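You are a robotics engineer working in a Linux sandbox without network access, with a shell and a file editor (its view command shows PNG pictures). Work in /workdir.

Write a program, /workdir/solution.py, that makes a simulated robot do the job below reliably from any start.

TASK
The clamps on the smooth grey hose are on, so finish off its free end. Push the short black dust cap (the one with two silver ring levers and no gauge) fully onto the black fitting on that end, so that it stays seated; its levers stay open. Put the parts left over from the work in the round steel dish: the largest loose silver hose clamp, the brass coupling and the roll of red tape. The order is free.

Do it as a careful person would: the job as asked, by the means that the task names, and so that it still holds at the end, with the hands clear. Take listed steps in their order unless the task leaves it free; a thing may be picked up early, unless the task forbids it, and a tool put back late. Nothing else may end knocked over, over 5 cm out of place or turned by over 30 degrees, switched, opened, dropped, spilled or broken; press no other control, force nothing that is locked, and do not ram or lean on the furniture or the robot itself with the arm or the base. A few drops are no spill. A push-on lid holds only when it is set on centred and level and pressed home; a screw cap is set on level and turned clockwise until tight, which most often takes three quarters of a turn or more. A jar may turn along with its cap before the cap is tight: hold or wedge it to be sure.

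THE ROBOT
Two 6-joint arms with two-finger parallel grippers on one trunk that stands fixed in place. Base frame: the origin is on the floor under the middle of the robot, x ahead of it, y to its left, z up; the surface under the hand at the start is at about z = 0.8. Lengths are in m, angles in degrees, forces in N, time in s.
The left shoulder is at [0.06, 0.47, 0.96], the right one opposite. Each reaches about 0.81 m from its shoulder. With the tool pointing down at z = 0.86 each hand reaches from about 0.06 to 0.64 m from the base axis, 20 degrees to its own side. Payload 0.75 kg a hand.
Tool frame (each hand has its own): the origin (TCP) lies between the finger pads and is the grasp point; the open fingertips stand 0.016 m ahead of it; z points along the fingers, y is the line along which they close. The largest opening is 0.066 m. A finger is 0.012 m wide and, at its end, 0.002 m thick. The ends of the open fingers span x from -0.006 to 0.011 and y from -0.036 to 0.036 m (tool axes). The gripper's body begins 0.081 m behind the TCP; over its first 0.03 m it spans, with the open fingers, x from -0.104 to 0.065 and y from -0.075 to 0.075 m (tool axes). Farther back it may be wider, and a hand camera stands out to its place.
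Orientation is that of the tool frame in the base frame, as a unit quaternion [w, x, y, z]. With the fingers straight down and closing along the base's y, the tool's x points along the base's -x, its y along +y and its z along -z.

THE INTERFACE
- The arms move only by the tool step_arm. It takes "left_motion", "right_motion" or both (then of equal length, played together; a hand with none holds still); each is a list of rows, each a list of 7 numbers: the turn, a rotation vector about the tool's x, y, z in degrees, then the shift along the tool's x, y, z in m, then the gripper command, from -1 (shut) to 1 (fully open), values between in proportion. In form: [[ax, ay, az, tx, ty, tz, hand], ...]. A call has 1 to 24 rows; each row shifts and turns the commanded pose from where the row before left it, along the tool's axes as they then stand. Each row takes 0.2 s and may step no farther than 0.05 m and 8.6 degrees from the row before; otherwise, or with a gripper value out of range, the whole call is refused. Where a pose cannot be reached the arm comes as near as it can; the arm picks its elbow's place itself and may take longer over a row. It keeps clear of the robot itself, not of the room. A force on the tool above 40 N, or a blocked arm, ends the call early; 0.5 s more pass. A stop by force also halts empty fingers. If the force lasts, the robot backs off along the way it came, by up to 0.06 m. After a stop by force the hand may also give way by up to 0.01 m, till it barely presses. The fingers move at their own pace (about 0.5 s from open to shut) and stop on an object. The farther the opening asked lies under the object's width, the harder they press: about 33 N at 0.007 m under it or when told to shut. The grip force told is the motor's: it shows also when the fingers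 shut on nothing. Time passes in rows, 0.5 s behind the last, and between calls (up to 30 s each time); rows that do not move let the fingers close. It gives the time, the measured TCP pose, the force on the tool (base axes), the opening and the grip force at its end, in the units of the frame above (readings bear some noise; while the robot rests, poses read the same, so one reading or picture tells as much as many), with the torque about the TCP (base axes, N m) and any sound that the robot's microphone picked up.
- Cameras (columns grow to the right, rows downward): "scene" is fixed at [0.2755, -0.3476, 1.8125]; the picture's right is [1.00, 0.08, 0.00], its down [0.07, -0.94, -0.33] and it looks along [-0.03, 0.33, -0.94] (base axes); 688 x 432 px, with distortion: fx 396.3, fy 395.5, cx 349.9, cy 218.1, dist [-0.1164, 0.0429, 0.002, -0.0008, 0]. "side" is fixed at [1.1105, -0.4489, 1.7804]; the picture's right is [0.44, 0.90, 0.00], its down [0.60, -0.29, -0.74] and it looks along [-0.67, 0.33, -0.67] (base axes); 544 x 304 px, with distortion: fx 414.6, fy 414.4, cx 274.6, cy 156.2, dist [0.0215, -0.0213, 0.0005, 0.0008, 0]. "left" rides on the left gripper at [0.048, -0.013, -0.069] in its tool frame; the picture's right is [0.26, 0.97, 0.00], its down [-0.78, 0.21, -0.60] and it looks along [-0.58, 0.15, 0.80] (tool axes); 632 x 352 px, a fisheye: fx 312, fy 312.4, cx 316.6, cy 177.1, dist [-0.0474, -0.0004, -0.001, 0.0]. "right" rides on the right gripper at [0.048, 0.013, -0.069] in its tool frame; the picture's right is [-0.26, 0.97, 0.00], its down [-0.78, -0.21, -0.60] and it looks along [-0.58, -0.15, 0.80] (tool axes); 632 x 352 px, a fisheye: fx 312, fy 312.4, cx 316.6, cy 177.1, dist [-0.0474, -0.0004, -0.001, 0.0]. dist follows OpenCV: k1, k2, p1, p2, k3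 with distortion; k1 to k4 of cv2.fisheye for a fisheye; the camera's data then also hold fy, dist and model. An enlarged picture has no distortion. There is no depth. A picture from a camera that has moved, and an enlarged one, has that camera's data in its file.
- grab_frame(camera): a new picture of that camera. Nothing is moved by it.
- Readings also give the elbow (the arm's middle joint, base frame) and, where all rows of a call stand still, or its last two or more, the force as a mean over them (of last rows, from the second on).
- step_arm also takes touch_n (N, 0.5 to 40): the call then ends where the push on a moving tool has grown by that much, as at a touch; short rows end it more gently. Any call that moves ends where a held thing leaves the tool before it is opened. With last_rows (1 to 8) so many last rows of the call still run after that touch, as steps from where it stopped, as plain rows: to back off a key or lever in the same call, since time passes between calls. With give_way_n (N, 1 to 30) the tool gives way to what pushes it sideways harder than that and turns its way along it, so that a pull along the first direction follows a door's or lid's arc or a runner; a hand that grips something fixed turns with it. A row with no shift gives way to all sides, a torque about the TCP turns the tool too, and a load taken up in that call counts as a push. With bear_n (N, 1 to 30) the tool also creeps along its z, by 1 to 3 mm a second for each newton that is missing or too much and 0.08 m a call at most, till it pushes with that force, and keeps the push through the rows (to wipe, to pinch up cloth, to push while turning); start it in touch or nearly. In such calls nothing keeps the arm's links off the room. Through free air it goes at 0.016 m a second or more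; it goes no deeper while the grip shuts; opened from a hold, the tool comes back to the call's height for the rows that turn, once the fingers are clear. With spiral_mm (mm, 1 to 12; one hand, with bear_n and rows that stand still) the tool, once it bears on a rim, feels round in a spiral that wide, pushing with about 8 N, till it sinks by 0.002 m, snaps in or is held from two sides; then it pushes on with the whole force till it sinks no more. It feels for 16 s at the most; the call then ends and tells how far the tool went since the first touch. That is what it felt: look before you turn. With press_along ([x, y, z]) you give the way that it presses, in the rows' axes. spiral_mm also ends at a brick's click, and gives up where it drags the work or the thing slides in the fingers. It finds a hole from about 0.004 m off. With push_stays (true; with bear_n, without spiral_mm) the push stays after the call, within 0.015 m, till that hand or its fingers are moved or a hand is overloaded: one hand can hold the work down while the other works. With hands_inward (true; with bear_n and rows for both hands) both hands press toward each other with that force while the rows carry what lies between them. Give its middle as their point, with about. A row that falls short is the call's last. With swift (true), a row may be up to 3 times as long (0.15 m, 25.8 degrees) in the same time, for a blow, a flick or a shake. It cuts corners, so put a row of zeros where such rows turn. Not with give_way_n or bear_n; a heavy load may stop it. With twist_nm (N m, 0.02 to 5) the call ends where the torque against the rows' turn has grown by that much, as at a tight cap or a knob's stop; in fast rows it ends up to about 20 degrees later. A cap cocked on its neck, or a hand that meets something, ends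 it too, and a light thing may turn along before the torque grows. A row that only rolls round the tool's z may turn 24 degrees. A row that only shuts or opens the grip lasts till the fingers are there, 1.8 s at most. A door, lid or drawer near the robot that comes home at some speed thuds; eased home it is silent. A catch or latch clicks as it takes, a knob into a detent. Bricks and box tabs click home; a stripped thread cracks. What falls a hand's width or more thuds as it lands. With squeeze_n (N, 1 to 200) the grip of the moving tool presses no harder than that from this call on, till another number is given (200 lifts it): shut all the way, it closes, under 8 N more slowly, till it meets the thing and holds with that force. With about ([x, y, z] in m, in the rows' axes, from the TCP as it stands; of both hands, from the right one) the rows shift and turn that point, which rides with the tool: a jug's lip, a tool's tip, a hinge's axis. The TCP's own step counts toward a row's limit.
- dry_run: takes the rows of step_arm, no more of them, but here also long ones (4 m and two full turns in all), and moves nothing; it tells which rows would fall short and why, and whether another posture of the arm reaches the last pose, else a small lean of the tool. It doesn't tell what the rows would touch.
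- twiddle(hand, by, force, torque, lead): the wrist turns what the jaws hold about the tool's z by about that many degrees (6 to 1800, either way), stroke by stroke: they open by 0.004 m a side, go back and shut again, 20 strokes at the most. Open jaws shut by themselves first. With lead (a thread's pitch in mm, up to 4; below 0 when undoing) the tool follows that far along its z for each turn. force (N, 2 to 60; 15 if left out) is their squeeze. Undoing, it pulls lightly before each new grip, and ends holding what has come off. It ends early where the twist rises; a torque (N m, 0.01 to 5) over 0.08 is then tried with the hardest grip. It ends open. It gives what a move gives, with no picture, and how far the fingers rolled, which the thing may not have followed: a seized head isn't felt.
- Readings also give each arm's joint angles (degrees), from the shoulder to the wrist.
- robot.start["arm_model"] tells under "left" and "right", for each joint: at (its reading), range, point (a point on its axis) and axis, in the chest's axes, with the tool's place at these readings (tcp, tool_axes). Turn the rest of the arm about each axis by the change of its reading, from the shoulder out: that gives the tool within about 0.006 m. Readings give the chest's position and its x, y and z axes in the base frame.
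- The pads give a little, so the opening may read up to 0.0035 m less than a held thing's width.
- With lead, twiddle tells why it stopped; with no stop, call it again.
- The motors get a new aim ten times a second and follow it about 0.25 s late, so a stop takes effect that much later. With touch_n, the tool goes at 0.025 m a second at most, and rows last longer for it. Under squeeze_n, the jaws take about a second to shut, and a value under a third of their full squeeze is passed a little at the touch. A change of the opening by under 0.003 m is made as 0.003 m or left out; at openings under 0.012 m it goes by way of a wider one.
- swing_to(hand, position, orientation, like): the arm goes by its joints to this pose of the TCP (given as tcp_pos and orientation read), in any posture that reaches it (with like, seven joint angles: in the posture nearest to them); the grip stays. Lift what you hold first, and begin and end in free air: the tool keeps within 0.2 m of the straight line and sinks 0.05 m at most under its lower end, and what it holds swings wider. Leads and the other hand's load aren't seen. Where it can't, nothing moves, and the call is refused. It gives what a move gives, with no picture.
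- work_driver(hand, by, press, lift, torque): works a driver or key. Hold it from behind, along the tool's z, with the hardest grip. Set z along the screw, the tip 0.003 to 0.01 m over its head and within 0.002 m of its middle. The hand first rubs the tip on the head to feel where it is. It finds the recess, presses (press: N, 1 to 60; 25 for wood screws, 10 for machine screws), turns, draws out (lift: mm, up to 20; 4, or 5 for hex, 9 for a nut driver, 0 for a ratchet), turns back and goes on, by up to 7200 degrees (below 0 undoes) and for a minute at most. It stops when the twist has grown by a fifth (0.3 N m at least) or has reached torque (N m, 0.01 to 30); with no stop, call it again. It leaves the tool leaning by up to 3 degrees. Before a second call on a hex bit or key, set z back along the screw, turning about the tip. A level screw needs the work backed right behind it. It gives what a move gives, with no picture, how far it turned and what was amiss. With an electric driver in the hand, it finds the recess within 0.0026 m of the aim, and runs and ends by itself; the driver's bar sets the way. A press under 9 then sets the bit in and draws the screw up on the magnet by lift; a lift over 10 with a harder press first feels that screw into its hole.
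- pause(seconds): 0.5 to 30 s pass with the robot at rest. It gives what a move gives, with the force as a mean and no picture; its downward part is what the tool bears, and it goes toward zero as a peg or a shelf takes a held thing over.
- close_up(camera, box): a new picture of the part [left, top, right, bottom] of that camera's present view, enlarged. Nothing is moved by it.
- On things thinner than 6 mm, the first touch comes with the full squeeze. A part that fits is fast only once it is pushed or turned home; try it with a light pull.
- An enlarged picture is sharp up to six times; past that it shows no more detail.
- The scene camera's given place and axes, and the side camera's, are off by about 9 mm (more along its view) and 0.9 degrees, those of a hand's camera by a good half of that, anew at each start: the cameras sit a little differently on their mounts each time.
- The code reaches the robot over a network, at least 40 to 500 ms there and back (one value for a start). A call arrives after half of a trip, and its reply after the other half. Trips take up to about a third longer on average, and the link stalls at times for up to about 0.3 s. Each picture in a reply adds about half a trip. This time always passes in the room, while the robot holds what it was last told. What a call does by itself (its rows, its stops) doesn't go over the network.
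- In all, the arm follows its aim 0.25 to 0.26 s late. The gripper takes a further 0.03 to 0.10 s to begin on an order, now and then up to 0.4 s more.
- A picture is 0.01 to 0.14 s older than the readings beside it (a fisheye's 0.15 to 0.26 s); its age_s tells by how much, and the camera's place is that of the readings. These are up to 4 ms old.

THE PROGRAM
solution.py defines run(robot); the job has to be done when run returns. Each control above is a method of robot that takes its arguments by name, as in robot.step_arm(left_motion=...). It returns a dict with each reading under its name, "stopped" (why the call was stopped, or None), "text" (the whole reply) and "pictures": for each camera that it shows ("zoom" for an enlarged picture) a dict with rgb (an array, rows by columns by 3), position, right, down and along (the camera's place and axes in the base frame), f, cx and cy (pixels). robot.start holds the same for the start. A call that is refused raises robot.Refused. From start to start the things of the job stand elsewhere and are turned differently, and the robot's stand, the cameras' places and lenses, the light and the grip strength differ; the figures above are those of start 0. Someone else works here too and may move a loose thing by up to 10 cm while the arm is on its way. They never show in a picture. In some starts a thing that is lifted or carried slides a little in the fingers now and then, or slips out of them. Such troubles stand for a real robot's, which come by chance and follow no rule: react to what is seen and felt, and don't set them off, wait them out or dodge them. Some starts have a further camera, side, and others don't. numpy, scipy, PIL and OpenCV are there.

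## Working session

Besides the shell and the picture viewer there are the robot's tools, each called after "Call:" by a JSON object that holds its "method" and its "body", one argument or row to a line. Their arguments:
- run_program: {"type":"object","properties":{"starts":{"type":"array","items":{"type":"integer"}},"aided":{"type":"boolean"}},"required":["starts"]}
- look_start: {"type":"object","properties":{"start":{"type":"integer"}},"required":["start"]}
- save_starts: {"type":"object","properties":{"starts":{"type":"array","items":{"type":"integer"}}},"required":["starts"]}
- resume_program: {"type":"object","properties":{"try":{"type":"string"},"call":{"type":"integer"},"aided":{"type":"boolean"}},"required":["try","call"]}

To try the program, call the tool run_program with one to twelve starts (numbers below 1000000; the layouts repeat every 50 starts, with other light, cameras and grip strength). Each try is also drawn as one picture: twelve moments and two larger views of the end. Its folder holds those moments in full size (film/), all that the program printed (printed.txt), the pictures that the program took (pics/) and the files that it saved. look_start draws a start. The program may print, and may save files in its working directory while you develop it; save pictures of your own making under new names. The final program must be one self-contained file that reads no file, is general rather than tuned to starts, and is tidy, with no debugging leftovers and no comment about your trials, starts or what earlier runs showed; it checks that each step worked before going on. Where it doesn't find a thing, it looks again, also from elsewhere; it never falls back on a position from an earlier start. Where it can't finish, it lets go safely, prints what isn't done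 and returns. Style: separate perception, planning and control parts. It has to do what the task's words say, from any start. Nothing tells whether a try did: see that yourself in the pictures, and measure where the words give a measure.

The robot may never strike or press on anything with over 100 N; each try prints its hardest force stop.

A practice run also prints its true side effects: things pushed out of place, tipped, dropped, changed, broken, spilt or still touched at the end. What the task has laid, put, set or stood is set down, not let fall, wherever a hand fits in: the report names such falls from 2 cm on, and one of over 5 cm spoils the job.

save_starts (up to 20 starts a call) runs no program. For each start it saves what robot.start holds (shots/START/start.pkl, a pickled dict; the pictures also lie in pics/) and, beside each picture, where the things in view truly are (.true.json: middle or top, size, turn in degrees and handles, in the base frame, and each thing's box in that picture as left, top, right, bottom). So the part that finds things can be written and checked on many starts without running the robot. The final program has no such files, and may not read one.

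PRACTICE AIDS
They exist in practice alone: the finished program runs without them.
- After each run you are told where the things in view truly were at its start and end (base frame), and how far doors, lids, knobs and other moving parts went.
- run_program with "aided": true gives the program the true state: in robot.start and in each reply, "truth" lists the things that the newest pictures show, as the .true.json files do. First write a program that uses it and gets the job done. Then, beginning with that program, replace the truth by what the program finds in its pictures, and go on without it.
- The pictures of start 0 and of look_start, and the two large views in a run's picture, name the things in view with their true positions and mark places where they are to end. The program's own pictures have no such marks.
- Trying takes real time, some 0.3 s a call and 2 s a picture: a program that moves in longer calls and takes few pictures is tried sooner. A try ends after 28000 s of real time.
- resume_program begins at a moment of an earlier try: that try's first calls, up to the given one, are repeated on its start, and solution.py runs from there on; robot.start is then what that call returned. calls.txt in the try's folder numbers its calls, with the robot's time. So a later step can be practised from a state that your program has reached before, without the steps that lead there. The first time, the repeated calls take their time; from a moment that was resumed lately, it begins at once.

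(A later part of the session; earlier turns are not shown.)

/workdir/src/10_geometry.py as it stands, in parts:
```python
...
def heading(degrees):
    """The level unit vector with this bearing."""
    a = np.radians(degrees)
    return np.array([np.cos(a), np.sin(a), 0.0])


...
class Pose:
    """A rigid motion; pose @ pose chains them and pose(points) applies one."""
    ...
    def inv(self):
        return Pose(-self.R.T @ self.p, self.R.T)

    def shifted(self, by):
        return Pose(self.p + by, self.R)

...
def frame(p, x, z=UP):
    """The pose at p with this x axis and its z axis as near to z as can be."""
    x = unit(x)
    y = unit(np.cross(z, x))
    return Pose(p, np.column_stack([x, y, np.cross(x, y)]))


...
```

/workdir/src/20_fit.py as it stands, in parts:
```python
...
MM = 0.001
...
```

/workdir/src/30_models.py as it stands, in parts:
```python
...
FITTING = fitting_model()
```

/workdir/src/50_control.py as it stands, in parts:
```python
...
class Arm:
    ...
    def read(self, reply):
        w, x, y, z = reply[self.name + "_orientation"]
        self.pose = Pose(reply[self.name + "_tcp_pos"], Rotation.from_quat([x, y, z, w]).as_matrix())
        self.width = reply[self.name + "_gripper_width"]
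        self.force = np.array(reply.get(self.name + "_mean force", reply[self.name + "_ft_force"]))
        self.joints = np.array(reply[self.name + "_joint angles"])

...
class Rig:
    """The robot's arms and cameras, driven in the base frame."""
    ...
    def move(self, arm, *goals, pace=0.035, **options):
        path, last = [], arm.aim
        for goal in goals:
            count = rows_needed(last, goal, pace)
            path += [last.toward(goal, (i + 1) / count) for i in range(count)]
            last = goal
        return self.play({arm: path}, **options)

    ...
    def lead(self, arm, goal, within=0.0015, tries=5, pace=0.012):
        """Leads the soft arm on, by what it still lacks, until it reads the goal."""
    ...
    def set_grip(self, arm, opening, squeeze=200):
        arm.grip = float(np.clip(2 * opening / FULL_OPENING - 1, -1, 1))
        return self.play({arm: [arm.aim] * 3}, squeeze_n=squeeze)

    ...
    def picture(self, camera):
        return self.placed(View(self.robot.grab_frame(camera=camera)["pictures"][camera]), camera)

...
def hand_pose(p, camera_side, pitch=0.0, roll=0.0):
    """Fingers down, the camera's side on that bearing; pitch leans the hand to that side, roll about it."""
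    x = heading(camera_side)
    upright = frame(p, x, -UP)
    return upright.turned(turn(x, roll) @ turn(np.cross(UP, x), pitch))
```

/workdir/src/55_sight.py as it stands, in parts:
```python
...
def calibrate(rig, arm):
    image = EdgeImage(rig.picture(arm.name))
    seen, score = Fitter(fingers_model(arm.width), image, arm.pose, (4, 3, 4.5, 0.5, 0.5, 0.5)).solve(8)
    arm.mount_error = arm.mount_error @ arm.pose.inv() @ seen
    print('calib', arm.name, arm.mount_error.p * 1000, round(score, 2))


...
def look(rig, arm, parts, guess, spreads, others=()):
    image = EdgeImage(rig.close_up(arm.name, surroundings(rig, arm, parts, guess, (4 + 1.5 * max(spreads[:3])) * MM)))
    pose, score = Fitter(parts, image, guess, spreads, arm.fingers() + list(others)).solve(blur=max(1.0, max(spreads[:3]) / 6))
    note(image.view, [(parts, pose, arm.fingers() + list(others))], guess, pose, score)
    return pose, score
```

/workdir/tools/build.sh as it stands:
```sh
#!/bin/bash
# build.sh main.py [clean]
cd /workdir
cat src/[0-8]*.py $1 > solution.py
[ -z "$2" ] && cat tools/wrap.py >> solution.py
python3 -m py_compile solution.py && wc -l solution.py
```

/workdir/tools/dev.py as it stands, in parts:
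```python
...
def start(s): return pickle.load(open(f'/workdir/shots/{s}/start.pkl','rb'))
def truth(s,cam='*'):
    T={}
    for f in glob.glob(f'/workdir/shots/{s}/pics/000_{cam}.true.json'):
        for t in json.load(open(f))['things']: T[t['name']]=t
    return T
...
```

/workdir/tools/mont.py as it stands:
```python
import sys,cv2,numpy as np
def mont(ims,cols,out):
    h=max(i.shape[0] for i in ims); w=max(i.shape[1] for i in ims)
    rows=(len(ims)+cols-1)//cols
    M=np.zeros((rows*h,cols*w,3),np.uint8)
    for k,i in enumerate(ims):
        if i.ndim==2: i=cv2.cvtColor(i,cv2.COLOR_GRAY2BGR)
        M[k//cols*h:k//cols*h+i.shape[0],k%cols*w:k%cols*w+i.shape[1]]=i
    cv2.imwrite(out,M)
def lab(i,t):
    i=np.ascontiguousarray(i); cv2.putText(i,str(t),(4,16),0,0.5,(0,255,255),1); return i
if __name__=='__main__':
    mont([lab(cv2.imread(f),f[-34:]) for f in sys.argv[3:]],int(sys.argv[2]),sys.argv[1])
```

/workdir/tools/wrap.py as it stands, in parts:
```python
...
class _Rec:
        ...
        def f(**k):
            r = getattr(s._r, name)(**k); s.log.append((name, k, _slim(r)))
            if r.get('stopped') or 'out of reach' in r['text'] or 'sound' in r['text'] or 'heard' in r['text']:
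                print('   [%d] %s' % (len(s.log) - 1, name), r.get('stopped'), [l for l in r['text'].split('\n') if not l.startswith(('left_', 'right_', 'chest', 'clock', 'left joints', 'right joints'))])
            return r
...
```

```bash
cd /workdir; cat runs/008_start3/printed.txt | head -32| cut -c1-200; ls runs/008_start3 runs/008_start3/pics; cat > tools/fits.py <<'E'
import sys,glob,cv2,numpy as np
sys.path.insert(0,'/workdir/tools')
from mont import mont,lab
run=glob.glob('/workdir/runs/%s*'%sys.argv[1])[0]; a=int(sys.argv[2]); b=int(sys.argv[3]); size=int(sys.argv[4]) if len(sys.argv)>4 else 380
fs=[f for f in sorted(glob.glob(run+'/**/fit*.jpg',recursive=True)) if a<=int(f[-7:-4])<=b]
ims=[cv2.imread(f) for f in fs]; ims=[cv2.resize(im,None,fx=size/max(im.shape),fy=size/max(im.shape),interpolation=cv2.INTER_AREA) for im in ims]
ims=[cv2.copyMakeBorder(im,0,size-im.shape[0],0,size-im.shape[1],cv2.BORDER_CONSTANT) for im in ims]
mont(ims,max(1,min(len(ims),1900//size)),'/workdir/v/a.png')
E
python3 tools/fits.py 008 1 18 316
```

```text
calib left [ 4.4198 -3.8188  2.1451] 0.47
calib right [-2.2859 -0.7935 -1.8146] 0.49
  fit1  score 0.43 moved [ 7.4 -1.6 -7.9] [-3.4 -3.8 -0.6] at [ 0.3376 -0.0684  0.8101] yaw 179.5 pitch 3.8
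cap right p [ 0.365  -0.0713  0.8364] off [ 4.2  2.2 15.2] F [ 1.7  4.8 -7.4] w 58.0 [ 58.6  32.8  87.8 -19.3  52.5  69.9]
  fit2  score 0.42 moved [-3.1  5.2  5.5] [ 0.3  0.1 -0.7] at [ 0.3409 -0.074   0.8151] yaw 178.8 pitch 3.7
cap right p [ 0.3708 -0.0745  0.8174] off [-1.3  1.5 -1.9] F [ -7.5 -14.    1.5] w 58.0 [ 57.9  34.6  88.9 -20.6  49.2  71.4]
  fit3  score 0.44 moved [-1.8  0.7  1.1] [-0.1  0.5 -0.2] at [ 0.3428 -0.0748  0.816 ] yaw 178.5 pitch 3.2
err [ 2.4326 -1.0525  2.8544]
shut right p [ 0.3739 -0.0768  0.8178] off [1.  2.7 8. ] F [-0.22  0.08 -0.96] w 36.3 [ 57.4  34.6  88.8 -20.5  49.3  71.4]
  fit4  score 0.47 moved [2.6 5.2 0.7] [-0.6  0.   5.5] at [ 0.3389 -0.0825  0.9074] yaw -176.2 pitch 4.2
meet right p [ 0.3592 -0.0728  0.929 ] off [ 2.   1.  -1.1] F [-12.6 -10.6  -1.8] w 36.1 [ 45.7  23.2  85.7  21.   61.6 -79.9]
  fit5  score 0.41 moved [ 0.   0.4 -0.2] [0.3 0.1 0.1] at [ 0.3783 -0.1009  0.926 ] yaw -58.0 pitch 0.0
G [0.3094 0.0093 0.9259] -147.98899354102574
flat left p [0.3119 0.0072 0.9636] off [ 0.4 -3.3 -3.6] F [-3.7  9.5  5.2] w 66.0 [ 61.4  21.4 125.9  -0.2 -56.9  89.9]
standoff left p [0.309  0.0096 0.9258] off [-1.6 -1.2 -8.2] F [-0.5  4.6  4.5] w 66.0 [ 63.8  28.1 126.1   6.6 -64.3  87.3]
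  fit6  score 0.31 moved [-2.5 -1.3 -0.6] [ 1.4 -5.7  1. ] at [ 0.3758 -0.0995  0.9253] yaw -57.1 pitch 5.7
approach left p [ 0.3238 -0.0205  0.9165] off [ 1.7 -0.2 -4.4] F [-6.1  7.7  6.9] w 66.0 [ 64.3  36.8 117.1   7.5 -70.2  86.5]
  fit7  score 0.35 moved [-1.  -0.1  0.4] [ 1.6 -0.2 -0.2] at [ 0.3752 -0.0986  0.9257] yaw -57.3 pitch 5.9
approach left p [ 0.3404 -0.0432  0.9199] off [ 1.6 -1.2 -5.3] F [-6.7 10.3  5.6] w 66.0 [ 63.5  38.8 110.6   6.9 -66.   86.7]
  fit8  score 0.35 moved [ 2.   0.2 -0.8] [-0.1  0.   0.1] at [ 0.3764 -0.1002  0.925 ] yaw -57.3 pitch 5.9
approach left p [ 0.3599 -0.0744  0.9225] off [ 2.  -2.  -5.9] F [-7.4 11.9  6.1] w 66.0 [ 62.9  42.  101.5   6.5 -59.5  86.4]
  fit9  score 0.32 moved [ 2.   0.3 -0.8] [-0.2  0.4  0.2] at [ 0.3779 -0.1018  0.9245] yaw -57.1 pitch 5.5
err [ 1.7316 -2.3266 -0.8865]
shut left p [ 0.3604 -0.0748  0.9214] off [ 1.5 -1.6 -4.8] F [-5.92  8.92  4.59] w 36.7 [ 62.9  42.1 101.3   6.4 -59.3  86.3]
away right p [ 0.3717 -0.1041  1.0076] off [-1.3 -2.6 15.2] F [ 1.3  1.2 -8.1] w 58.2 [ 41.6  18.8  77.1  20.   77.4 -78.7]
  fit10  score 0.45 moved [ 2.4 -0.4  0.7] [ 0.5 -1.2 -0.6] at [ 0.3787 -0.1053  0.9262] yaw -57.9 pitch 6.7
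held [ 0.0004 -0.0006  0.0347] [[ 0.0079 -0.9979  0.0642]
 [-0.0173 -0.0643 -0.9978]
 [ 0.9998  0.0068 -0.0178]]
[-0.0576 -0.316  -0.947 ]
over right p [ 0.4839 -0.3228  0.8843] off [ 1.4 -4.8 -2.2] F [1.7 0.9 5. ] w 55.3 [  25.5   30.6   81.6  -14.8   78.9 -115.3]
  fit11  score 0.47 moved [ 9.  -3.7  0.7] [ 0.3 -3.1 -0.1] at [ 0.4494 -0.3002  0.8225] yaw 137.9 pitch 8.3
runs/008_start3:
calls.txt
film
film.png
fit001.jpg
fit002.jpg
fit003.jpg
fit004.jpg
fit005.jpg
fit006.jpg
fit007.jpg
fit008.jpg
fit009.jpg
fit010.jpg
fit011.jpg
fit012.jpg
fit013.jpg
fit014.jpg
fit015.jpg
fit016.jpg
fit017.jpg
fit018.jpg
log.pkl
pics
printed.txt
solution.py

runs/008_start3/pics:
000_left.json
000_left.png
000_right.json
000_right.png
000_scene.json
000_scene.png
000_side.json
000_side.png
001_left.json
001_left.png
002_right.json
002_right.png
007_zoom.json
007_zoom.png
014_zoom.json
014_zoom.png
021_zoom.json
021_zoom.png
030_zoom.json
030_zoom.png
033_zoom.json
033_zoom.png
038_left.json
038_left.png
039_scene.json
039_scene.png
040_zoom.json
040_zoom.png
045_zoom.json
045_zoom.png
048_zoom.json
048_zoom.png
051_zoom.json
051_zoom.png
052_right.json
052_right.png
057_zoom.json
057_zoom.png
058_left.json
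058_left.png
063_right.json
063_right.png
064_zoom.json
064_zoom.png
068_zoom.json
068_zoom.png
072_zoom.json
072_zoom.png
075_right.json
075_right.png
076_zoom.json
076_zoom.png
081_zoom.json
081_zoom.png
086_zoom.json
086_zoom.png
089_zoom.json
089_zoom.png
090_scene.json
090_scene.png
097_right.json
097_right.png
098_left.json
098_left.png
099_scene.json
099_scene.png
100_zoom.json
100_zoom.png
```

View /workdir/v/a.png

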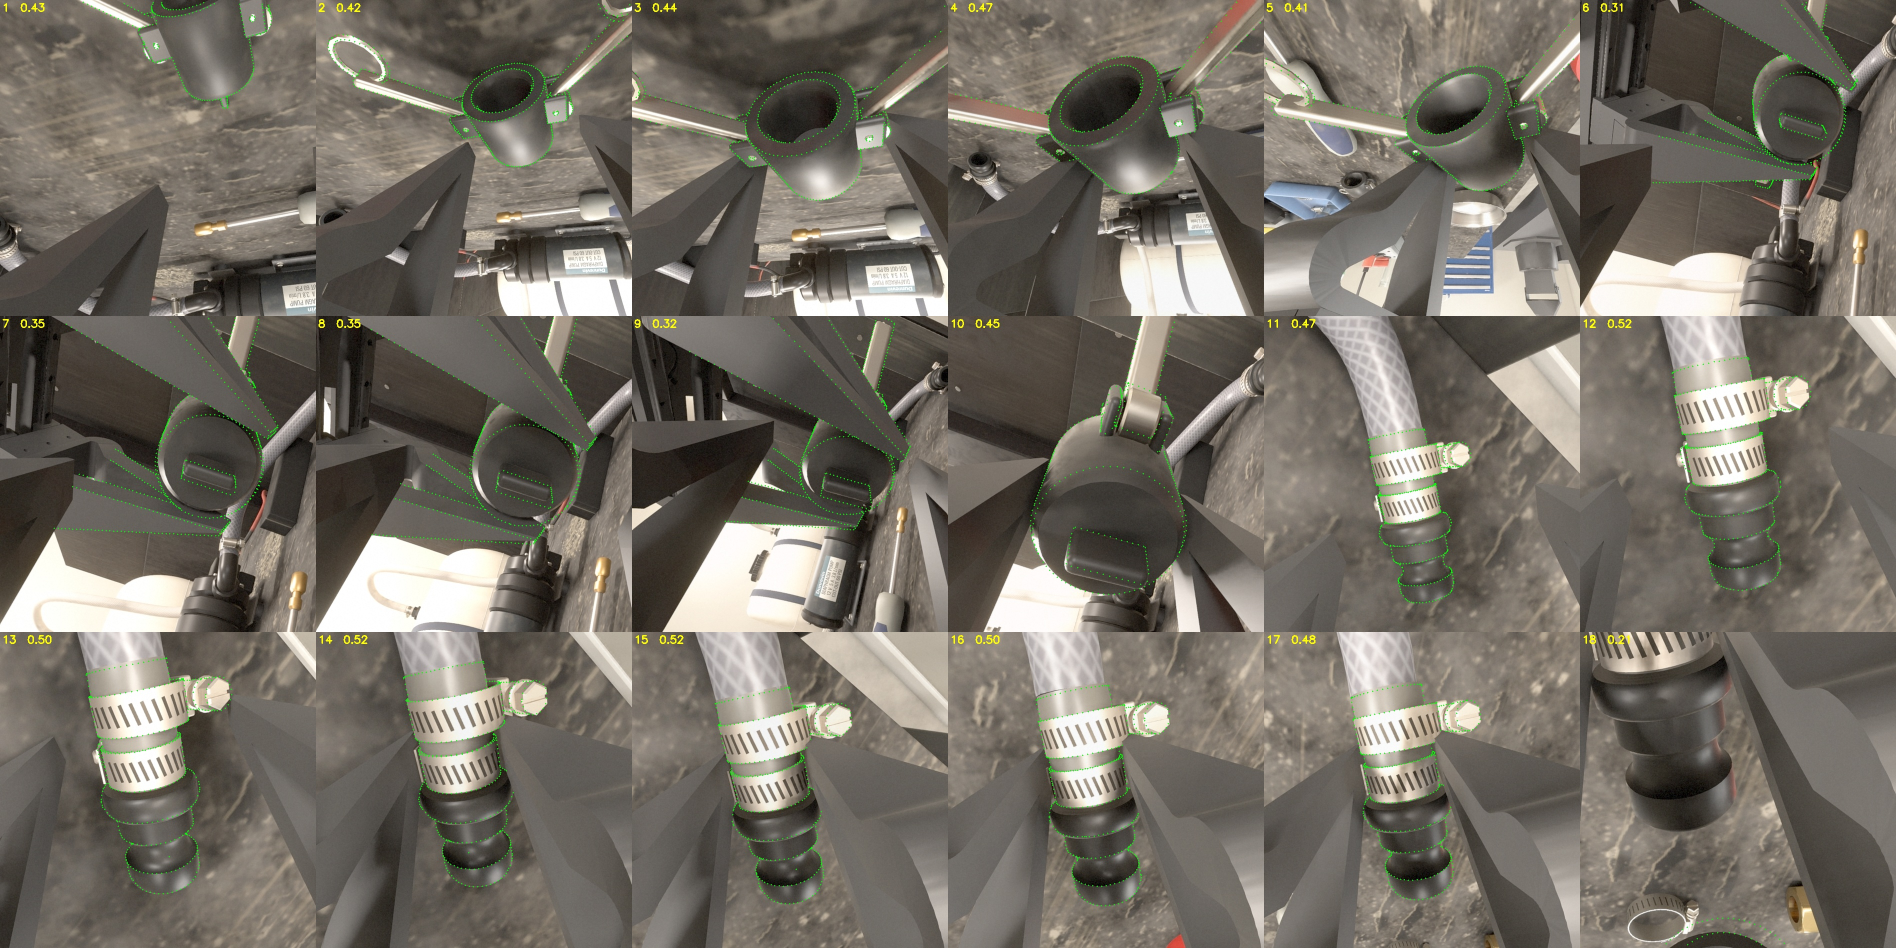

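View /workdir/runs/008_start3/film.png

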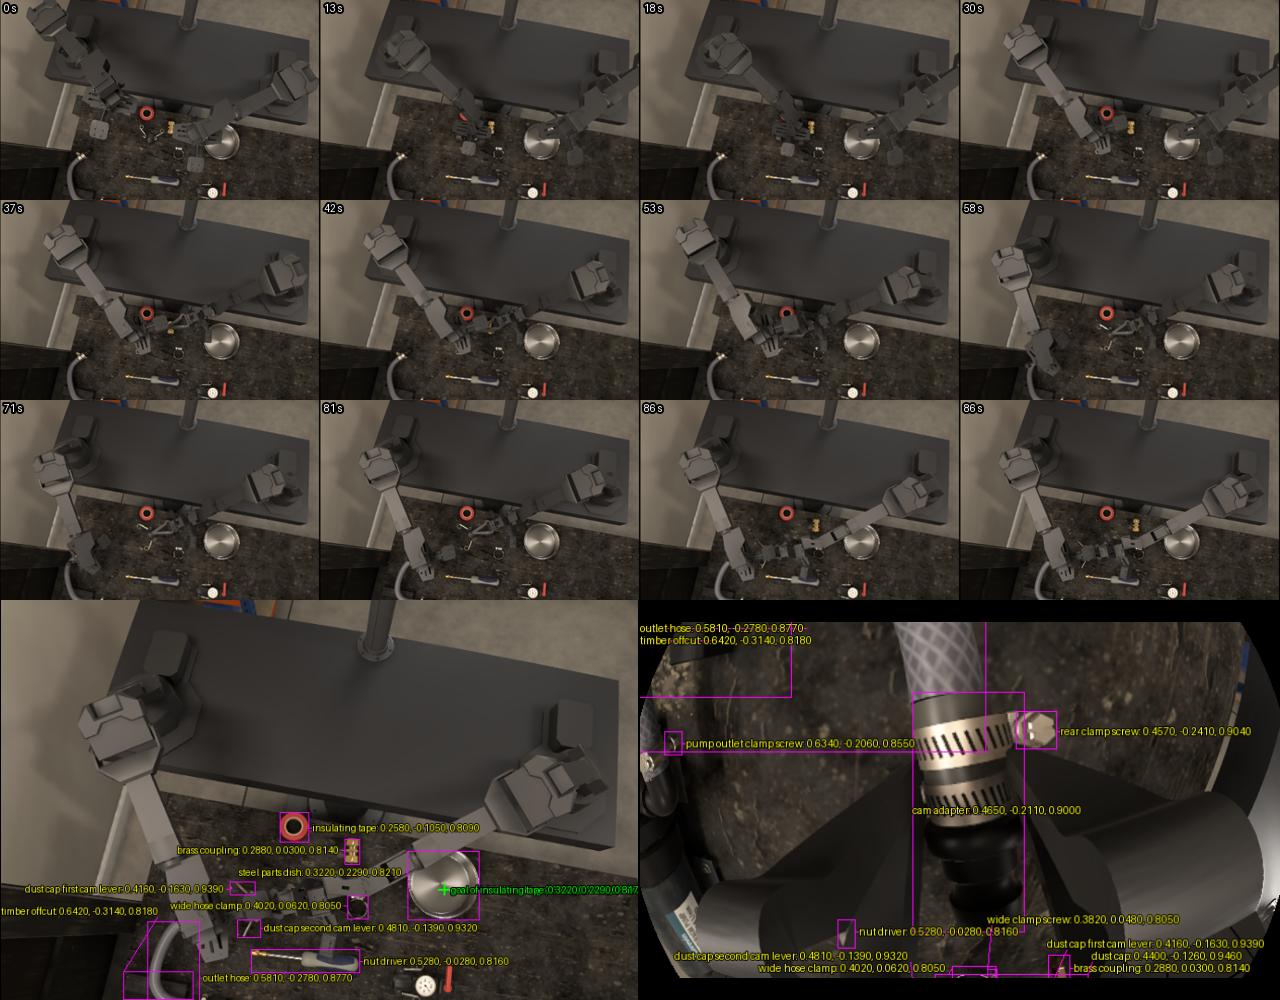

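```bash
cd /workdir; cat > /tmp/a.py <<'E'
exec(open('/workdir/tools/dev.py').read())
for s in range(40):
    T=truth(s); c=T.get('dust cap',{}).get('centre'); print(s,c,*[(k[:5],T[k]['centre'][:2]) for k in ('insulating tape','brass coupling','wide hose clamp','steel parts dish') if k in T],'side' in start(s)['pictures'])
E
python3 /tmp/a.py; cat > exp/e5.py <<'E'
def mm(*v): return np.array(v,float)*MM
def st(t,a): print(t,a.name,'p',a.pose.p,'off',np.round((a.aim.p-a.pose.p)*1000,1),'F',a.force,'w %.1f'%(a.width*1000),a.joints[[0,1,3,4,5,6]],'wrist %.3f'%np.linalg.norm(a.pose((0,0,-0.2))-a.shoulder))
def run(robot):
    rig=Rig(robot); L,R=rig.left,rig.right
    T={t['name']:t for t in robot.start['truth']}
    c=np.array(T['dust cap']['centre']); F=c+[0.109,-0.261,-0.001]
    calibrate(rig,R)
    rig.move(L,hand_pose([0.30,0.22,1.05],200))
    rig.move(R,hand_pose([0.36,-0.2,1.03],250),hand_pose([0.40,-0.22,1.0],320))
    plug=frame(F+0.033*heading(138)+[0,0,0.004],heading(138)+[0,0,0.09])
    def hold(plug): return plug@hand_pose(mm(-42,0,5),180+6,-3,-19)
    print(hold(plug).R[:,2])
    rig.set_grip(R,0.055)
    rig.move(R,hold(plug).shifted([-0.02,0.04,0.16]),hold(plug).shifted([0,0.015,0.06])); st('over',R)
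    for h,sp in ((0.03,(10,10,8,4,4,6)),(0.01,(3,3,3,2,2,2)),(0.0,(3,3,3,2,2,2))):
        plug,s=look(rig,R,FITTING,plug,sp); rig.lead(R,hold(plug)@Pose([0,0,-h]),0.002); st('plug',R)
    plug,s=look(rig,R,FITTING,plug,(2,2,2,2,2,2)); print('err',(hold(plug).p-R.pose.p)*1000)
    rig.picture('scene')
    rig.set_grip(R,0); st('shut',R)
    plug,s=look(rig,R,FITTING,plug,(3,3,3,6,4,4)); grip=R.pose.inv()@plug
    P=R.pose
    for d,side,pitch,roll in (([0,0.005,0.04],-40,5,-19),([-0.005,0.06,0.045],-50,8,-10),([-0.012,0.12,0.045],-62,10,-3),([-0.015,0.155,0.05],-66,10,0),([-0.015,0.155,0.05],-66,20,0),([-0.015,0.155,0.05],-66,30,0),([-0.015,0.155,0.05],-66,15,0),([-0.015,0.155,0.05],-66,5,0),([-0.015,0.155,0.05],-66,-5,0),([-0.015,0.155,0.05],-66,10,0),([-0.015,0.155,0.05],-56,10,0),([-0.015,0.155,0.05],-46,10,0),([-0.015,0.155,0.05],-76,10,0)):
        G=hand_pose(P.p+d,side,pitch,roll); rig.lead(R,G,0.004); st('carry %s %s %s %s'%(d,side,pitch,roll),R)
        plug,s=look(rig,R,FITTING,R.pose@grip,(3,3,3,8,8,6)); grip=R.pose.inv()@plug
        x=grip.R[:,0]; print('   rel pitch %.1f yaw %.1f'%(np.degrees(np.arctan2(-x[2],-x[0])),np.degrees(np.arcsin(x[1]))),grip.p*1000)
    rig.picture('scene')
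    rig.move(R,hand_pose(P.p+[-0.005,0.06,0.05],-50,5,-10),P.shifted([0,0.005,0.04]),P.shifted([0,0.005,0.0]),pace=0.015); st('back',R)
    rig.set_grip(R,0.045); rig.move(R,R.aim@Pose([0,0,-0.1]))
E
tools/build.sh exp/e5.py
```

```text
0 [0.369, -0.07, 0.818] ('insul', [0.259, -0.183]) ('brass', [0.259, -0.003]) ('wide ', [0.384, 0.067]) ('steel', [0.299, 0.204]) True
1 [0.369, 0.03, 0.818] ('insul', [0.304, -0.171]) ('brass', [0.273, 0.064]) ('wide ', [0.396, 0.135]) ('steel', [0.344, 0.273]) True
2 [0.369, -0.02, 0.818] ('insul', [0.266, -0.196]) ('brass', [0.286, 0.053]) ('wide ', [0.42, 0.059]) ('steel', [0.372, 0.243]) True
3 [0.369, -0.07, 0.818] ('insul', [0.258, -0.105]) ('brass', [0.301, 0.01]) ('wide ', [0.402, 0.062]) ('steel', [0.322, 0.229]) True
4 [0.369, -0.02, 0.818] ('insul', [0.302, -0.142]) ('brass', [0.31, 0.057]) ('wide ', [0.399, 0.062]) ('steel', [0.329, 0.209]) True
5 [0.369, -0.02, 0.818] ('insul', [0.309, -0.151]) ('brass', [0.275, 0.071]) ('wide ', [0.449, 0.082]) ('steel', [0.399, 0.228]) True
6 [0.369, -0.02, 0.818] ('insul', [0.328, -0.105]) ('brass', [0.259, -0.011]) ('wide ', [0.441, -0.014]) ('steel', [0.35, 0.23]) True
7 [0.37, -0.07, 0.818] ('insul', [0.257, -0.182]) ('brass', [0.306, 0.005]) ('wide ', [0.449, -0.012]) ('steel', [0.395, 0.239]) True
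8 [0.419, -0.02, 0.818] ('insul', [0.344, -0.214]) ('brass', [0.301, 0.096]) ('wide ', [0.494, 0.014]) ('steel', [0.4, 0.23]) True
9 [0.369, -0.07, 0.818] ('insul', [0.302, -0.213]) ('brass', [0.274, 0.02]) ('wide ', [0.457, -0.061]) ('steel', [0.379, 0.189]) True
10 [0.419, -0.02, 0.818] ('insul', [0.357, -0.131]) ('brass', [0.399, 0.072]) ('wide ', [0.501, 0.074]) ('steel', [0.423, 0.289]) True
11 [0.419, -0.02, 0.818] ('insul', [0.37, -0.156]) ('brass', [0.311, 0.054]) ('wide ', [0.445, 0.048]) ('steel', [0.399, 0.182]) True
12 [0.419, -0.02, 0.818] ('insul', [0.394, -0.148]) ('brass', [0.371, 0.083]) ('wide ', [0.48, 0.089]) ('steel', [0.441, 0.253]) True
13 [0.369, -0.02, 0.818] ('insul', [0.266, -0.069]) ('brass', [0.309, 0.081]) ('wide ', [0.392, 0.05]) ('steel', [0.351, 0.251]) True
14 [0.369, -0.07, 0.818] ('insul', [0.277, -0.223]) ('brass', [0.307, 0.03]) ('wide ', [0.423, -0.001]) ('steel', [0.347, 0.223]) True
15 [0.369, 0.03, 0.818] ('insul', [0.325, -0.072]) ('brass', [0.277, 0.115]) ('wide ', [0.456, 0.083]) ('steel', [0.37, 0.313]) True
16 [0.369, -0.02, 0.818] ('insul', [0.296, -0.113]) ('brass', [0.32, 0.115]) ('wide ', [0.447, 0.07]) ('steel', [0.394, 0.303]) True
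17 [0.419, -0.02, 0.818] ('insul', [0.35, -0.198]) ('brass', [0.33, 0.002]) ('wide ', [0.418, 0.057]) ('steel', [0.381, 0.239]) True
18 [0.369, -0.02, 0.818] ('insul', [0.268, -0.059]) ('brass', [0.309, 0.071]) ('wide ', [0.451, 0.085]) ('steel', [0.346, 0.281]) True
19 [0.369, -0.07, 0.818] ('insul', [0.26, -0.081]) ('brass', [0.304, 0.027]) ('wide ', [0.455, 0.015]) ('steel', [0.379, 0.229]) True
20 [0.419, -0.07, 0.818] ('insul', [0.337, -0.259]) ('brass', [0.339, 0.038]) ('wide ', [0.495, 0.054]) ('steel', [0.425, 0.18]) True
21 [0.369, -0.02, 0.818] ('insul', [0.275, -0.185]) ('brass', [0.286, 0.057]) ('wide ', [0.442, 0.033]) ('steel', [0.367, 0.237]) True
22 [0.369, 0.03, 0.818] ('insul', [0.356, -0.057]) ('brass', [0.267, 0.132]) ('wide ', [0.403, 0.112]) ('steel', [0.38, 0.319]) True
23 [0.419, 0.03, 0.818] ('insul', [0.353, -0.081]) ('brass', [0.359, 0.122]) ('wide ', [0.433, 0.163]) ('steel', [0.404, 0.34]) True
24 [0.369, -0.07, 0.818] ('insul', [0.291, -0.177]) ('brass', [0.298, -0.04]) ('wide ', [0.435, 0.053]) ('steel', [0.383, 0.197]) True
25 [0.419, -0.07, 0.818] ('insul', [0.324, -0.122]) ('brass', [0.333, -0.046]) ('wide ', [0.458, 0.023]) ('steel', [0.367, 0.164]) True
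26 [0.369, -0.02, 0.818] ('insul', [0.29, -0.037]) ('brass', [0.281, 0.118]) ('wide ', [0.406, 0.073]) ('steel', [0.37, 0.287]) True
27 [0.369, -0.07, 0.818] ('insul', [0.26, -0.241]) ('brass', [0.315, 0.009]) ('wide ', [0.451, -0.001]) ('steel', [0.382, 0.195]) True
28 [0.369, -0.02, 0.819] ('insul', [0.285, -0.053]) ('brass', [0.314, 0.047]) ('wide ', [0.444, 0.04]) ('steel', [0.373, 0.243]) True
29 [0.369, 0.03, 0.818] ('insul', [0.325, -0.168]) ('brass', [0.26, 0.132]) ('wide ', [0.435, 0.03]) ('steel', [0.384, 0.281]) True
30 [0.369, -0.07, 0.818] ('insul', [0.335, -0.16]) ('brass', [0.248, 0.037]) ('wide ', [0.382, -0.003]) ('steel', [0.353, 0.209]) True
31 [0.419, -0.07, 0.818] ('insul', [0.345, -0.153]) ('brass', [0.319, -0.034]) ('wide ', [0.439, 0.056]) ('steel', [0.409, 0.194]) True
32 [0.419, 0.03, 0.818] ('insul', [0.316, -0.137]) ('brass', [0.339, 0.056]) ('wide ', [0.495, 0.065]) ('steel', [0.371, 0.21]) True
33 [0.419, -0.07, 0.818] ('insul', [0.319, -0.163]) ('brass', [0.331, -0.037]) ('wide ', [0.483, 0.034]) ('steel', [0.431, 0.185]) True
34 [0.419, -0.07, 0.818] ('insul', [0.364, -0.235]) ('brass', [0.344, -0.047]) ('wide ', [0.472, 0.018]) ('steel', [0.423, 0.19]) True
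35 [0.419, -0.02, 0.818] ('insul', [0.329, -0.205]) ('brass', [0.315, 0.074]) ('wide ', [0.466, 0.041]) ('steel', [0.375, 0.222]) True
36 [0.369, -0.07, 0.818] ('insul', [0.28, -0.193]) ('brass', [0.257, -0.018]) ('wide ', [0.373, 0.044]) ('steel', [0.354, 0.214]) True
37 [0.419, -0.02, 0.818] ('insul', [0.309, -0.013]) ('brass', [0.398, 0.163]) ('wide ', [0.5, 0.062]) ('steel', [0.42, 0.3]) True
38 [0.369, 0.03, 0.818] ('insul', [0.269, 0.024]) ('brass', [0.319, 0.155]) ('wide ', [0.452, 0.189]) ('steel', [0.393, 0.339]) True
39 [0.369, -0.02, 0.818] ('insul', [0.27, -0.167]) ('brass', [0.304, 0.071]) ('wide ', [0.4, 0.061]) ('steel', [0.327, 0.265]) True
722 solution.py
```

Call:
{"method": "run_program", "body": {
  "starts": [20,23],
  "aided": true
}}

```text
start 20: the program ran to its end; ended at 90 s after 76 calls; force stops 0; side effects: none; picture: runs/009_start20/film.png
truly, at the start (base frame, m): wide hose clamp middle [0.495, 0.054, 0.805], turned 121.0 degrees; steel parts dish middle [0.425, 0.18, 0.821], turned -90.0 degrees; cam adapter middle [0.528, -0.33, 0.817], turned -132.0 degrees; brass coupling middle [0.339, 0.038, 0.814], turned -91.0 degrees; insulating tape middle [0.337, -0.259, 0.809], turned -6.0 degrees; dust cap first cam lever middle [0.391, -0.035, 0.818], turned to 125.0 degrees (shut 0.0, open 125.0); wide clamp screw middle [0.474, 0.065, 0.805], turned to -0.0 degrees (shut 0.0, open 720.0); dust cap middle [0.419, -0.07, 0.818], turned 90.0 degrees; dust cap second cam lever middle [0.391, -0.104, 0.818], turned to 125.0 degrees (shut 0.0, open 125.0); gauge coupler first cam lever middle [0.559, 0.191, 0.818], turned to 0.0 degrees (shut 0.0, open 125.0); test valve lever middle [0.566, 0.265, 0.845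], turned to 0.0 degrees (shut 0.0, open 90.0); nut driver middle [0.578, -0.028, 0.816], turned 94.0 degrees; gauge coupler middle [0.582, 0.24, 0.827], turned -177.0 degrees; gauge coupler second cam lever middle [0.61, 0.193, 0.818], turned to 0.0 degrees (shut 0.0, open 125.0); hose clamp middle [0.672, 0.311, 0.809], turned -170.0 degrees
truly, at the end (base frame, m): wide hose clamp middle [0.495, 0.054, 0.805], turned 121.0 degrees; steel parts dish middle [0.425, 0.18, 0.821], turned -90.0 degrees; cam adapter middle [0.528, -0.333, 0.817], turned -131.0 degrees; brass coupling middle [0.339, 0.038, 0.814], turned -91.0 degrees; insulating tape middle [0.337, -0.259, 0.809], turned -6.0 degrees; rear clamp screw middle [0.535, -0.362, 0.827], turned to 0.0 degrees (shut 0.0, open 1980.0); outlet hose middle [0.659, -0.319, 0.847]; timber offcut middle [0.692, -0.314, 0.818], turned 91.0 degrees; pump outlet clamp screw middle [0.684, -0.206, 0.855], turned to 630.0 degrees (shut 0.0, open 720.0); pump wire middle [0.792, -0.332, 0.824]; dust cap second cam lever middle [0.391, -0.104, 0.818], turned to 125.0 degrees (shut 0.0, open 125.0); dust cap middle [0.419, -0.07, 0.818], turned 90.0 degrees; dust cap first cam lever middle [0.391, -0.035, 0.818], turned to 125.0 degrees (shut 0.0, open 125.0); wide clamp screw middle [0.474, 0.065, 0.805], turned to -0.0 degrees (shut 0.0, open 720.0); nut driver middle [0.578, -0.028, 0.816], turned 94.0 degrees; test valve lever middle [0.566, 0.265, 0.845], turned to 0.0 degrees (shut 0.0, open 90.0)
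truly, parts that move: dust cap first cam lever turns from 0 (shut) to 125 (open) degrees: 125 at the start, 125 to 125 on the way, 125 at the end; wide clamp screw turns from 0 (shut) to 720 (open) degrees: -0 at the start, -0 to -0 on the way, -0 at the end; dust cap second cam lever turns from 0 (shut) to 125 (open) degrees: 125 at the start, 125 to 125 on the way, 125 at the end; gauge coupler first cam lever turns from 0 (shut) to 125 (open) degrees: 0 at the start, 0 to 0 on the way, 0 at the end; test valve lever turns from 0 (shut) to 90 (open) degrees: 0 at the start, 0 to 0 on the way, 0 at the end; gauge coupler second cam lever turns from 0 (shut) to 125 (open) degrees: 0 at the start, 0 to 0 on the way, 0 at the end; rear clamp screw turns from 0 (shut) to 1980 (open) degrees: 0 at the start, 0 to 0 on the way, 0 at the end; pump outlet clamp screw turns from 0 (shut) to 720 (open) degrees: 630 at the start, 630 to 630 on the way, 630 at the end
rry [-0.015, 0.155, 0.05] -66 15 0 right p [ 0.5238 -0.176   0.8766] off [-7.6 20.5 29.9] F [32.5  7.6 -5.1] w 26.0 [ 27.1  44.2  58.   15.   77.6 -89.9] wrist 0.556
  fit12  score 0.44 moved [-0.  -0.2  1.1] [ 0.3 -1.2 -0.5] at [ 0.5097 -0.1413  0.8781] yaw 109.1 pitch 19.5
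   rel pitch 5.0 yaw -4.3 [-36.608   -1.0919   7.9407]
carry [-0.015, 0.155, 0.05] -66 5 0 right p [ 0.5237 -0.1787  0.8827] off [-5.8 21.3 25.7] F [ -7.5 -13.8 -11.8] w 26.4 [ 29.9  44.2  55.9   6.1  80.  -85.3] wrist 0.561
  fit13  score 0.47 moved [-0.5 -2.   3.4] [ 3.1 -5.1 -2.5] at [ 0.5104 -0.1452  0.8823] yaw 109.0 pitch 16.6
   rel pitch 10.7 yaw -4.7 [-35.7778  -1.569    4.1258]
carry [-0.015, 0.155, 0.05] -66 -5 0 right p [ 0.5258 -0.1758  0.8806] off [-9.  17.7  0.2] F [ -8.  -15.4  -2.4] w 26.8 [ 34.2  45.9  53.1  -5.3  81.8 -79.3] wrist 0.566
  fit14  score 0.41 moved [-0.1 -5.7  9.6] [  3.6 -15.2  -8.1] at [ 0.515  -0.1434  0.8841] yaw 106.6 pitch 22.3
   rel pitch 27.8 yaw -7.2 [-33.5127  -3.5361  -6.6014]
carry [-0.015, 0.155, 0.05] -66 10 0 right p [ 0.5245 -0.1771  0.8793] off [-5.9 20.6 28.6] F [ -1.   -9.5 -12.1] w 26.4 [ 28.5  44.3  56.7  10.4  78.8 -87.2] wrist 0.559
  fit15  score 0.44 moved [-2.   4.  -8.8] [-0.7 12.7  6.2] at [ 0.512  -0.143   0.8829] yaw 107.8 pitch 23.7
   rel pitch 13.6 yaw -5.3 [-36.3352  -2.3364   2.8441]
carry [-0.015, 0.155, 0.05] -56 10 0 right p [ 0.5275 -0.1763  0.8831] off [-7.7 18.2  2. ] F [-11.1 -13.1  -0.6] w 28.0 [ 28.5  45.6  53.5  10.1  81.4 -97.7] wrist 0.565
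  fit16  score 0.45 moved [-0.8 -4.3  3.3] [ 0.8 -5.3 -7. ] at [ 0.5128 -0.1457  0.8903] yaw 112.9 pitch 30.5
   rel pitch 20.9 yaw -10.3 [-34.2619  -5.304   -1.2491]
carry [-0.015, 0.155, 0.05] -46 10 0 right p [ 0.5254 -0.1782  0.8784] off [-7.5 21.5  6.6] F [ -8.6 -13.3  -1.5] w 29.2 [  28.6   47.7   50.5    9.7   85.  -106.1] wrist 0.571
  fit17  score 0.46 moved [-0.7 -2.4 -1.1] [ 2.8  1.8 -3.4] at [ 0.5086 -0.1491  0.8848] yaw 117.0 pitch 29.2
   rel pitch 20.2 yaw -14.1 [-33.2848  -7.7875  -0.6113]
carry [-0.015, 0.155, 0.05] -76 10 0 right p [ 0.5265 -0.1777  0.8783] off [-13.4  23.2  22.8] F [33.8  6.4 -4.6] w 27.6 [ 28.9  42.7  59.8   9.2  74.9 -77.8] wrist 0.552
  fit18  score 0.45 moved [-2.2  5.7 -4.9] [-5.2  7.9  9.9] at [ 0.5209 -0.1431  0.8783] yaw 97.2 pitch 18.8
   rel pitch 9.6 yaw -6.9 [-34.4458  -3.1482   5.6274]
back right p [ 0.5417 -0.3245  0.8355] off [-1.6 -2.2 -5.4] F [5.3 1.9 5.5] w 26.8 [  21.7   50.5   55.4  -12.3   90.8 -120.9] wrist 0.562

start 23: the program ran to its end; ended at 78 s after 58 calls; force stops 1, the hardest at 40 N; side effects: none; picture: runs/009_start23/film.png
truly, at the start (base frame, m): wide hose clamp middle [0.433, 0.163, 0.805], turned 10.0 degrees; steel parts dish middle [0.404, 0.34, 0.821], turned -158.0 degrees; cam adapter middle [0.528, -0.231, 0.817], turned -132.0 degrees; brass coupling middle [0.359, 0.122, 0.814], turned 56.0 degrees; insulating tape middle [0.353, -0.081, 0.809], turned -14.0 degrees; dust cap second cam lever middle [0.391, -0.004, 0.818], turned to 125.0 degrees (shut 0.0, open 125.0); dust cap middle [0.419, 0.03, 0.818], turned 90.0 degrees; dust cap first cam lever middle [0.391, 0.064, 0.818], turned to 125.0 degrees (shut 0.0, open 125.0); rear clamp screw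 middle [0.534, -0.259, 0.827], turned to 0.0 degrees (shut 0.0, open 1980.0); nut driver middle [0.578, 0.072, 0.816], turned 94.0 degrees; gauge coupler first cam lever middle [0.559, 0.291, 0.818], turned to 0.0 degrees (shut 0.0, open 125.0); outlet hose middle [0.658, -0.218, 0.847]; test valve lever middle [0.566, 0.365, 0.845], turned to 0.0 degrees (shut 0.0, open 90.0); gauge coupler middle [0.582, 0.34, 0.827], turned -177.0 degrees; gauge coupler second cam lever middle [0.61, 0.293, 0.818], turned to 0.0 degrees (shut 0.0, open 125.0); timber offcut middle [0.69, -0.214, 0.818], turned 90.0 degrees
truly, at the end (base frame, m): wide hose clamp middle [0.433, 0.163, 0.805], turned 10.0 degrees; steel parts dish middle [0.404, 0.34, 0.821], turned -158.0 degrees; cam adapter middle [0.527, -0.231, 0.817], turned -132.0 degrees; brass coupling middle [0.359, 0.122, 0.814], turned 56.0 degrees; insulating tape middle [0.353, -0.081, 0.809], turned -14.0 degrees; rear clamp screw middle [0.534, -0.26, 0.827], turned to 0.5 degrees (shut 0.0, open 1980.0); dust cap second cam lever middle [0.391, -0.004, 0.818], turned to 125.0 degrees (shut 0.0, open 125.0); outlet hose middle [0.658, -0.218, 0.847]; dust cap middle [0.419, 0.03, 0.818], turned 90.0 degrees; timber offcut middle [0.692, -0.214, 0.818], turned 91.0 degrees; dust cap first cam lever middle [0.391, 0.064, 0.818], turned to 125.0 degrees (shut 0.0, open 125.0); nut driver middle [0.578, 0.072, 0.816], turned 94.0 degrees; wide clamp screw middle [0.451, 0.178, 0.805], turned to -0.0 degrees (shut 0.0, open 720.0); pump wire middle [0.791, -0.232, 0.824]; gauge coupler first cam lever middle [0.559, 0.291, 0.818], turned to 0.0 degrees (shut 0.0, open 125.0); test valve lever middle [0.566, 0.365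, 0.845], turned to 0.0 degrees (shut 0.0, open 90.0)
truly, parts that move: dust cap second cam lever turns from 0 (shut) to 125 (open) degrees: 125 at the start, 125 to 125 on the way, 125 at the end; dust cap first cam lever turns from 0 (shut) to 125 (open) degrees: 125 at the start, 125 to 125 on the way, 125 at the end; rear clamp screw turns from 0 (shut) to 1980 (open) degrees: 0 at the start, 0 to 0.5 on the way, 0.5 at the end; gauge coupler first cam lever turns from 0 (shut) to 125 (open) degrees: 0 at the start, 0 to 0 on the way, 0 at the end; test valve lever turns from 0 (shut) to 90 (open) degrees: 0 at the start, 0 to 0 on the way, 0 at the end; gauge coupler second cam lever turns from 0 (shut) to 125 (open) degrees: 0 at the start, 0 to 0 on the way, 0 at the end; wide clamp screw turns from 0 (shut) to 720 (open) degrees: -0 at the start, -0 to -0 on the way, -0 at the end
_arm None ['right hand out of reach, approached as far as the arm can: row 1 (row 1: the arm is stretched; short by 0.006 m and 2.0 degrees)', 'stops so far: 1, the hardest at 40 N']
carry [-0.015, 0.155, 0.05] -66 10 0 right p [ 0.5209 -0.0841  0.875 ] off [0. 0. 0.] F [ -7.  -15.8  -5. ] w 25.1 [ 37.4  65.3  16.6   7.7  96.3 -75.7] wrist 0.605
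  fit15  score 0.50 moved [ 1.9 -1.6  3.7] [ 0.  -0.5 -0.1] at [ 0.5068 -0.0482  0.8865] yaw 110.3 pitch 23.1
   rel pitch 15.2 yaw -3.4 [-39.7412  -1.699   -6.1469]
   [48] step_arm None ['right hand out of reach, approached as far as the arm can: row 1 (row 1: the arm is stretched; short by 0.003 m and 3.0 degrees)', 'stops so far: 1, the hardest at 40 N']
carry [-0.015, 0.155, 0.05] -56 10 0 right p [ 0.5202 -0.0832  0.8829] off [0. 0. 0.] F [ -7.1 -14.1  -0.9] w 25.1 [ 37.4  65.6  14.6   8.1  97.7 -77. ] wrist 0.606
  fit16  score 0.48 moved [-1.9  1.6 -3.2] [ 0.6 -0.2  0.1] at [ 0.5046 -0.0484  0.8908] yaw 112.0 pitch 23.7
   rel pitch 15.4 yaw -3.3 [-38.824   -0.9397  -2.2716]
   [50] step_arm None ['right hand out of reach, approached as far as the arm can: row 1 (row 1: the arm is stretched; short by 0.003 m and 5.0 degrees)', 'stops so far: 1, the hardest at 40 N']
carry [-0.015, 0.155, 0.05] -46 10 0 right p [ 0.5193 -0.0832  0.8828] off [0. 0. 0.] F [ -6.  -13.5  -1.8] w 25.1 [ 37.4  65.6  14.7   8.4  97.8 -77.9] wrist 0.605
  fit17  score 0.50 moved [ 0.3 -0.1  0.1] [ 0.7 -0.3 -0.2] at [ 0.5031 -0.0485  0.8911] yaw 112.9 pitch 24.3
   rel pitch 15.8 yaw -3.3 [-39.0839  -1.0272  -2.5123]
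carry [-0.015, 0.155, 0.05] -76 10 0 right p [ 0.524  -0.0815  0.8764] off [-1.1  4.  22. ] F [30.4 11.4 -4.3] w 24.9 [ 36.9  62.1  23.    9.3  91.2 -66.9] wrist 0.603
  fit18  score 0.49 moved [ 0.5  0.6 -0.4] [-1.9  0.9  0.9] at [ 0.5151 -0.0438  0.8854] yaw 101.1 pitch 24.6
   rel pitch 14.7 yaw -2.7 [-39.725   -0.5676  -2.1552]
   [56] step_arm None ['right hand out of reach, approached as far as the arm can: row 4 (row 4: the arm is stretched; short by 0.006 m and 2.0 degrees)', 'stops so far: 1, the hardest at 40 N']
back right p [ 0.5223 -0.1163  0.8877] off [0. 0. 0.] F [-10.  -10.8  -1. ] w 24.9 [ 34.4  65.1  14.8   9.  103.2 -81. ] wrist 0.606
   [57] step_arm None ['heard: thud', 'stops so far: 1, the hardest at 40 N']
   [58] step_arm None ['right hand out of reach, approached as far as the arm can: row 1 (row 1: the arm is stretched; short by 0.03 m and 0.0 degrees)', 'stops so far: 1, the hardest at 40 N']
```

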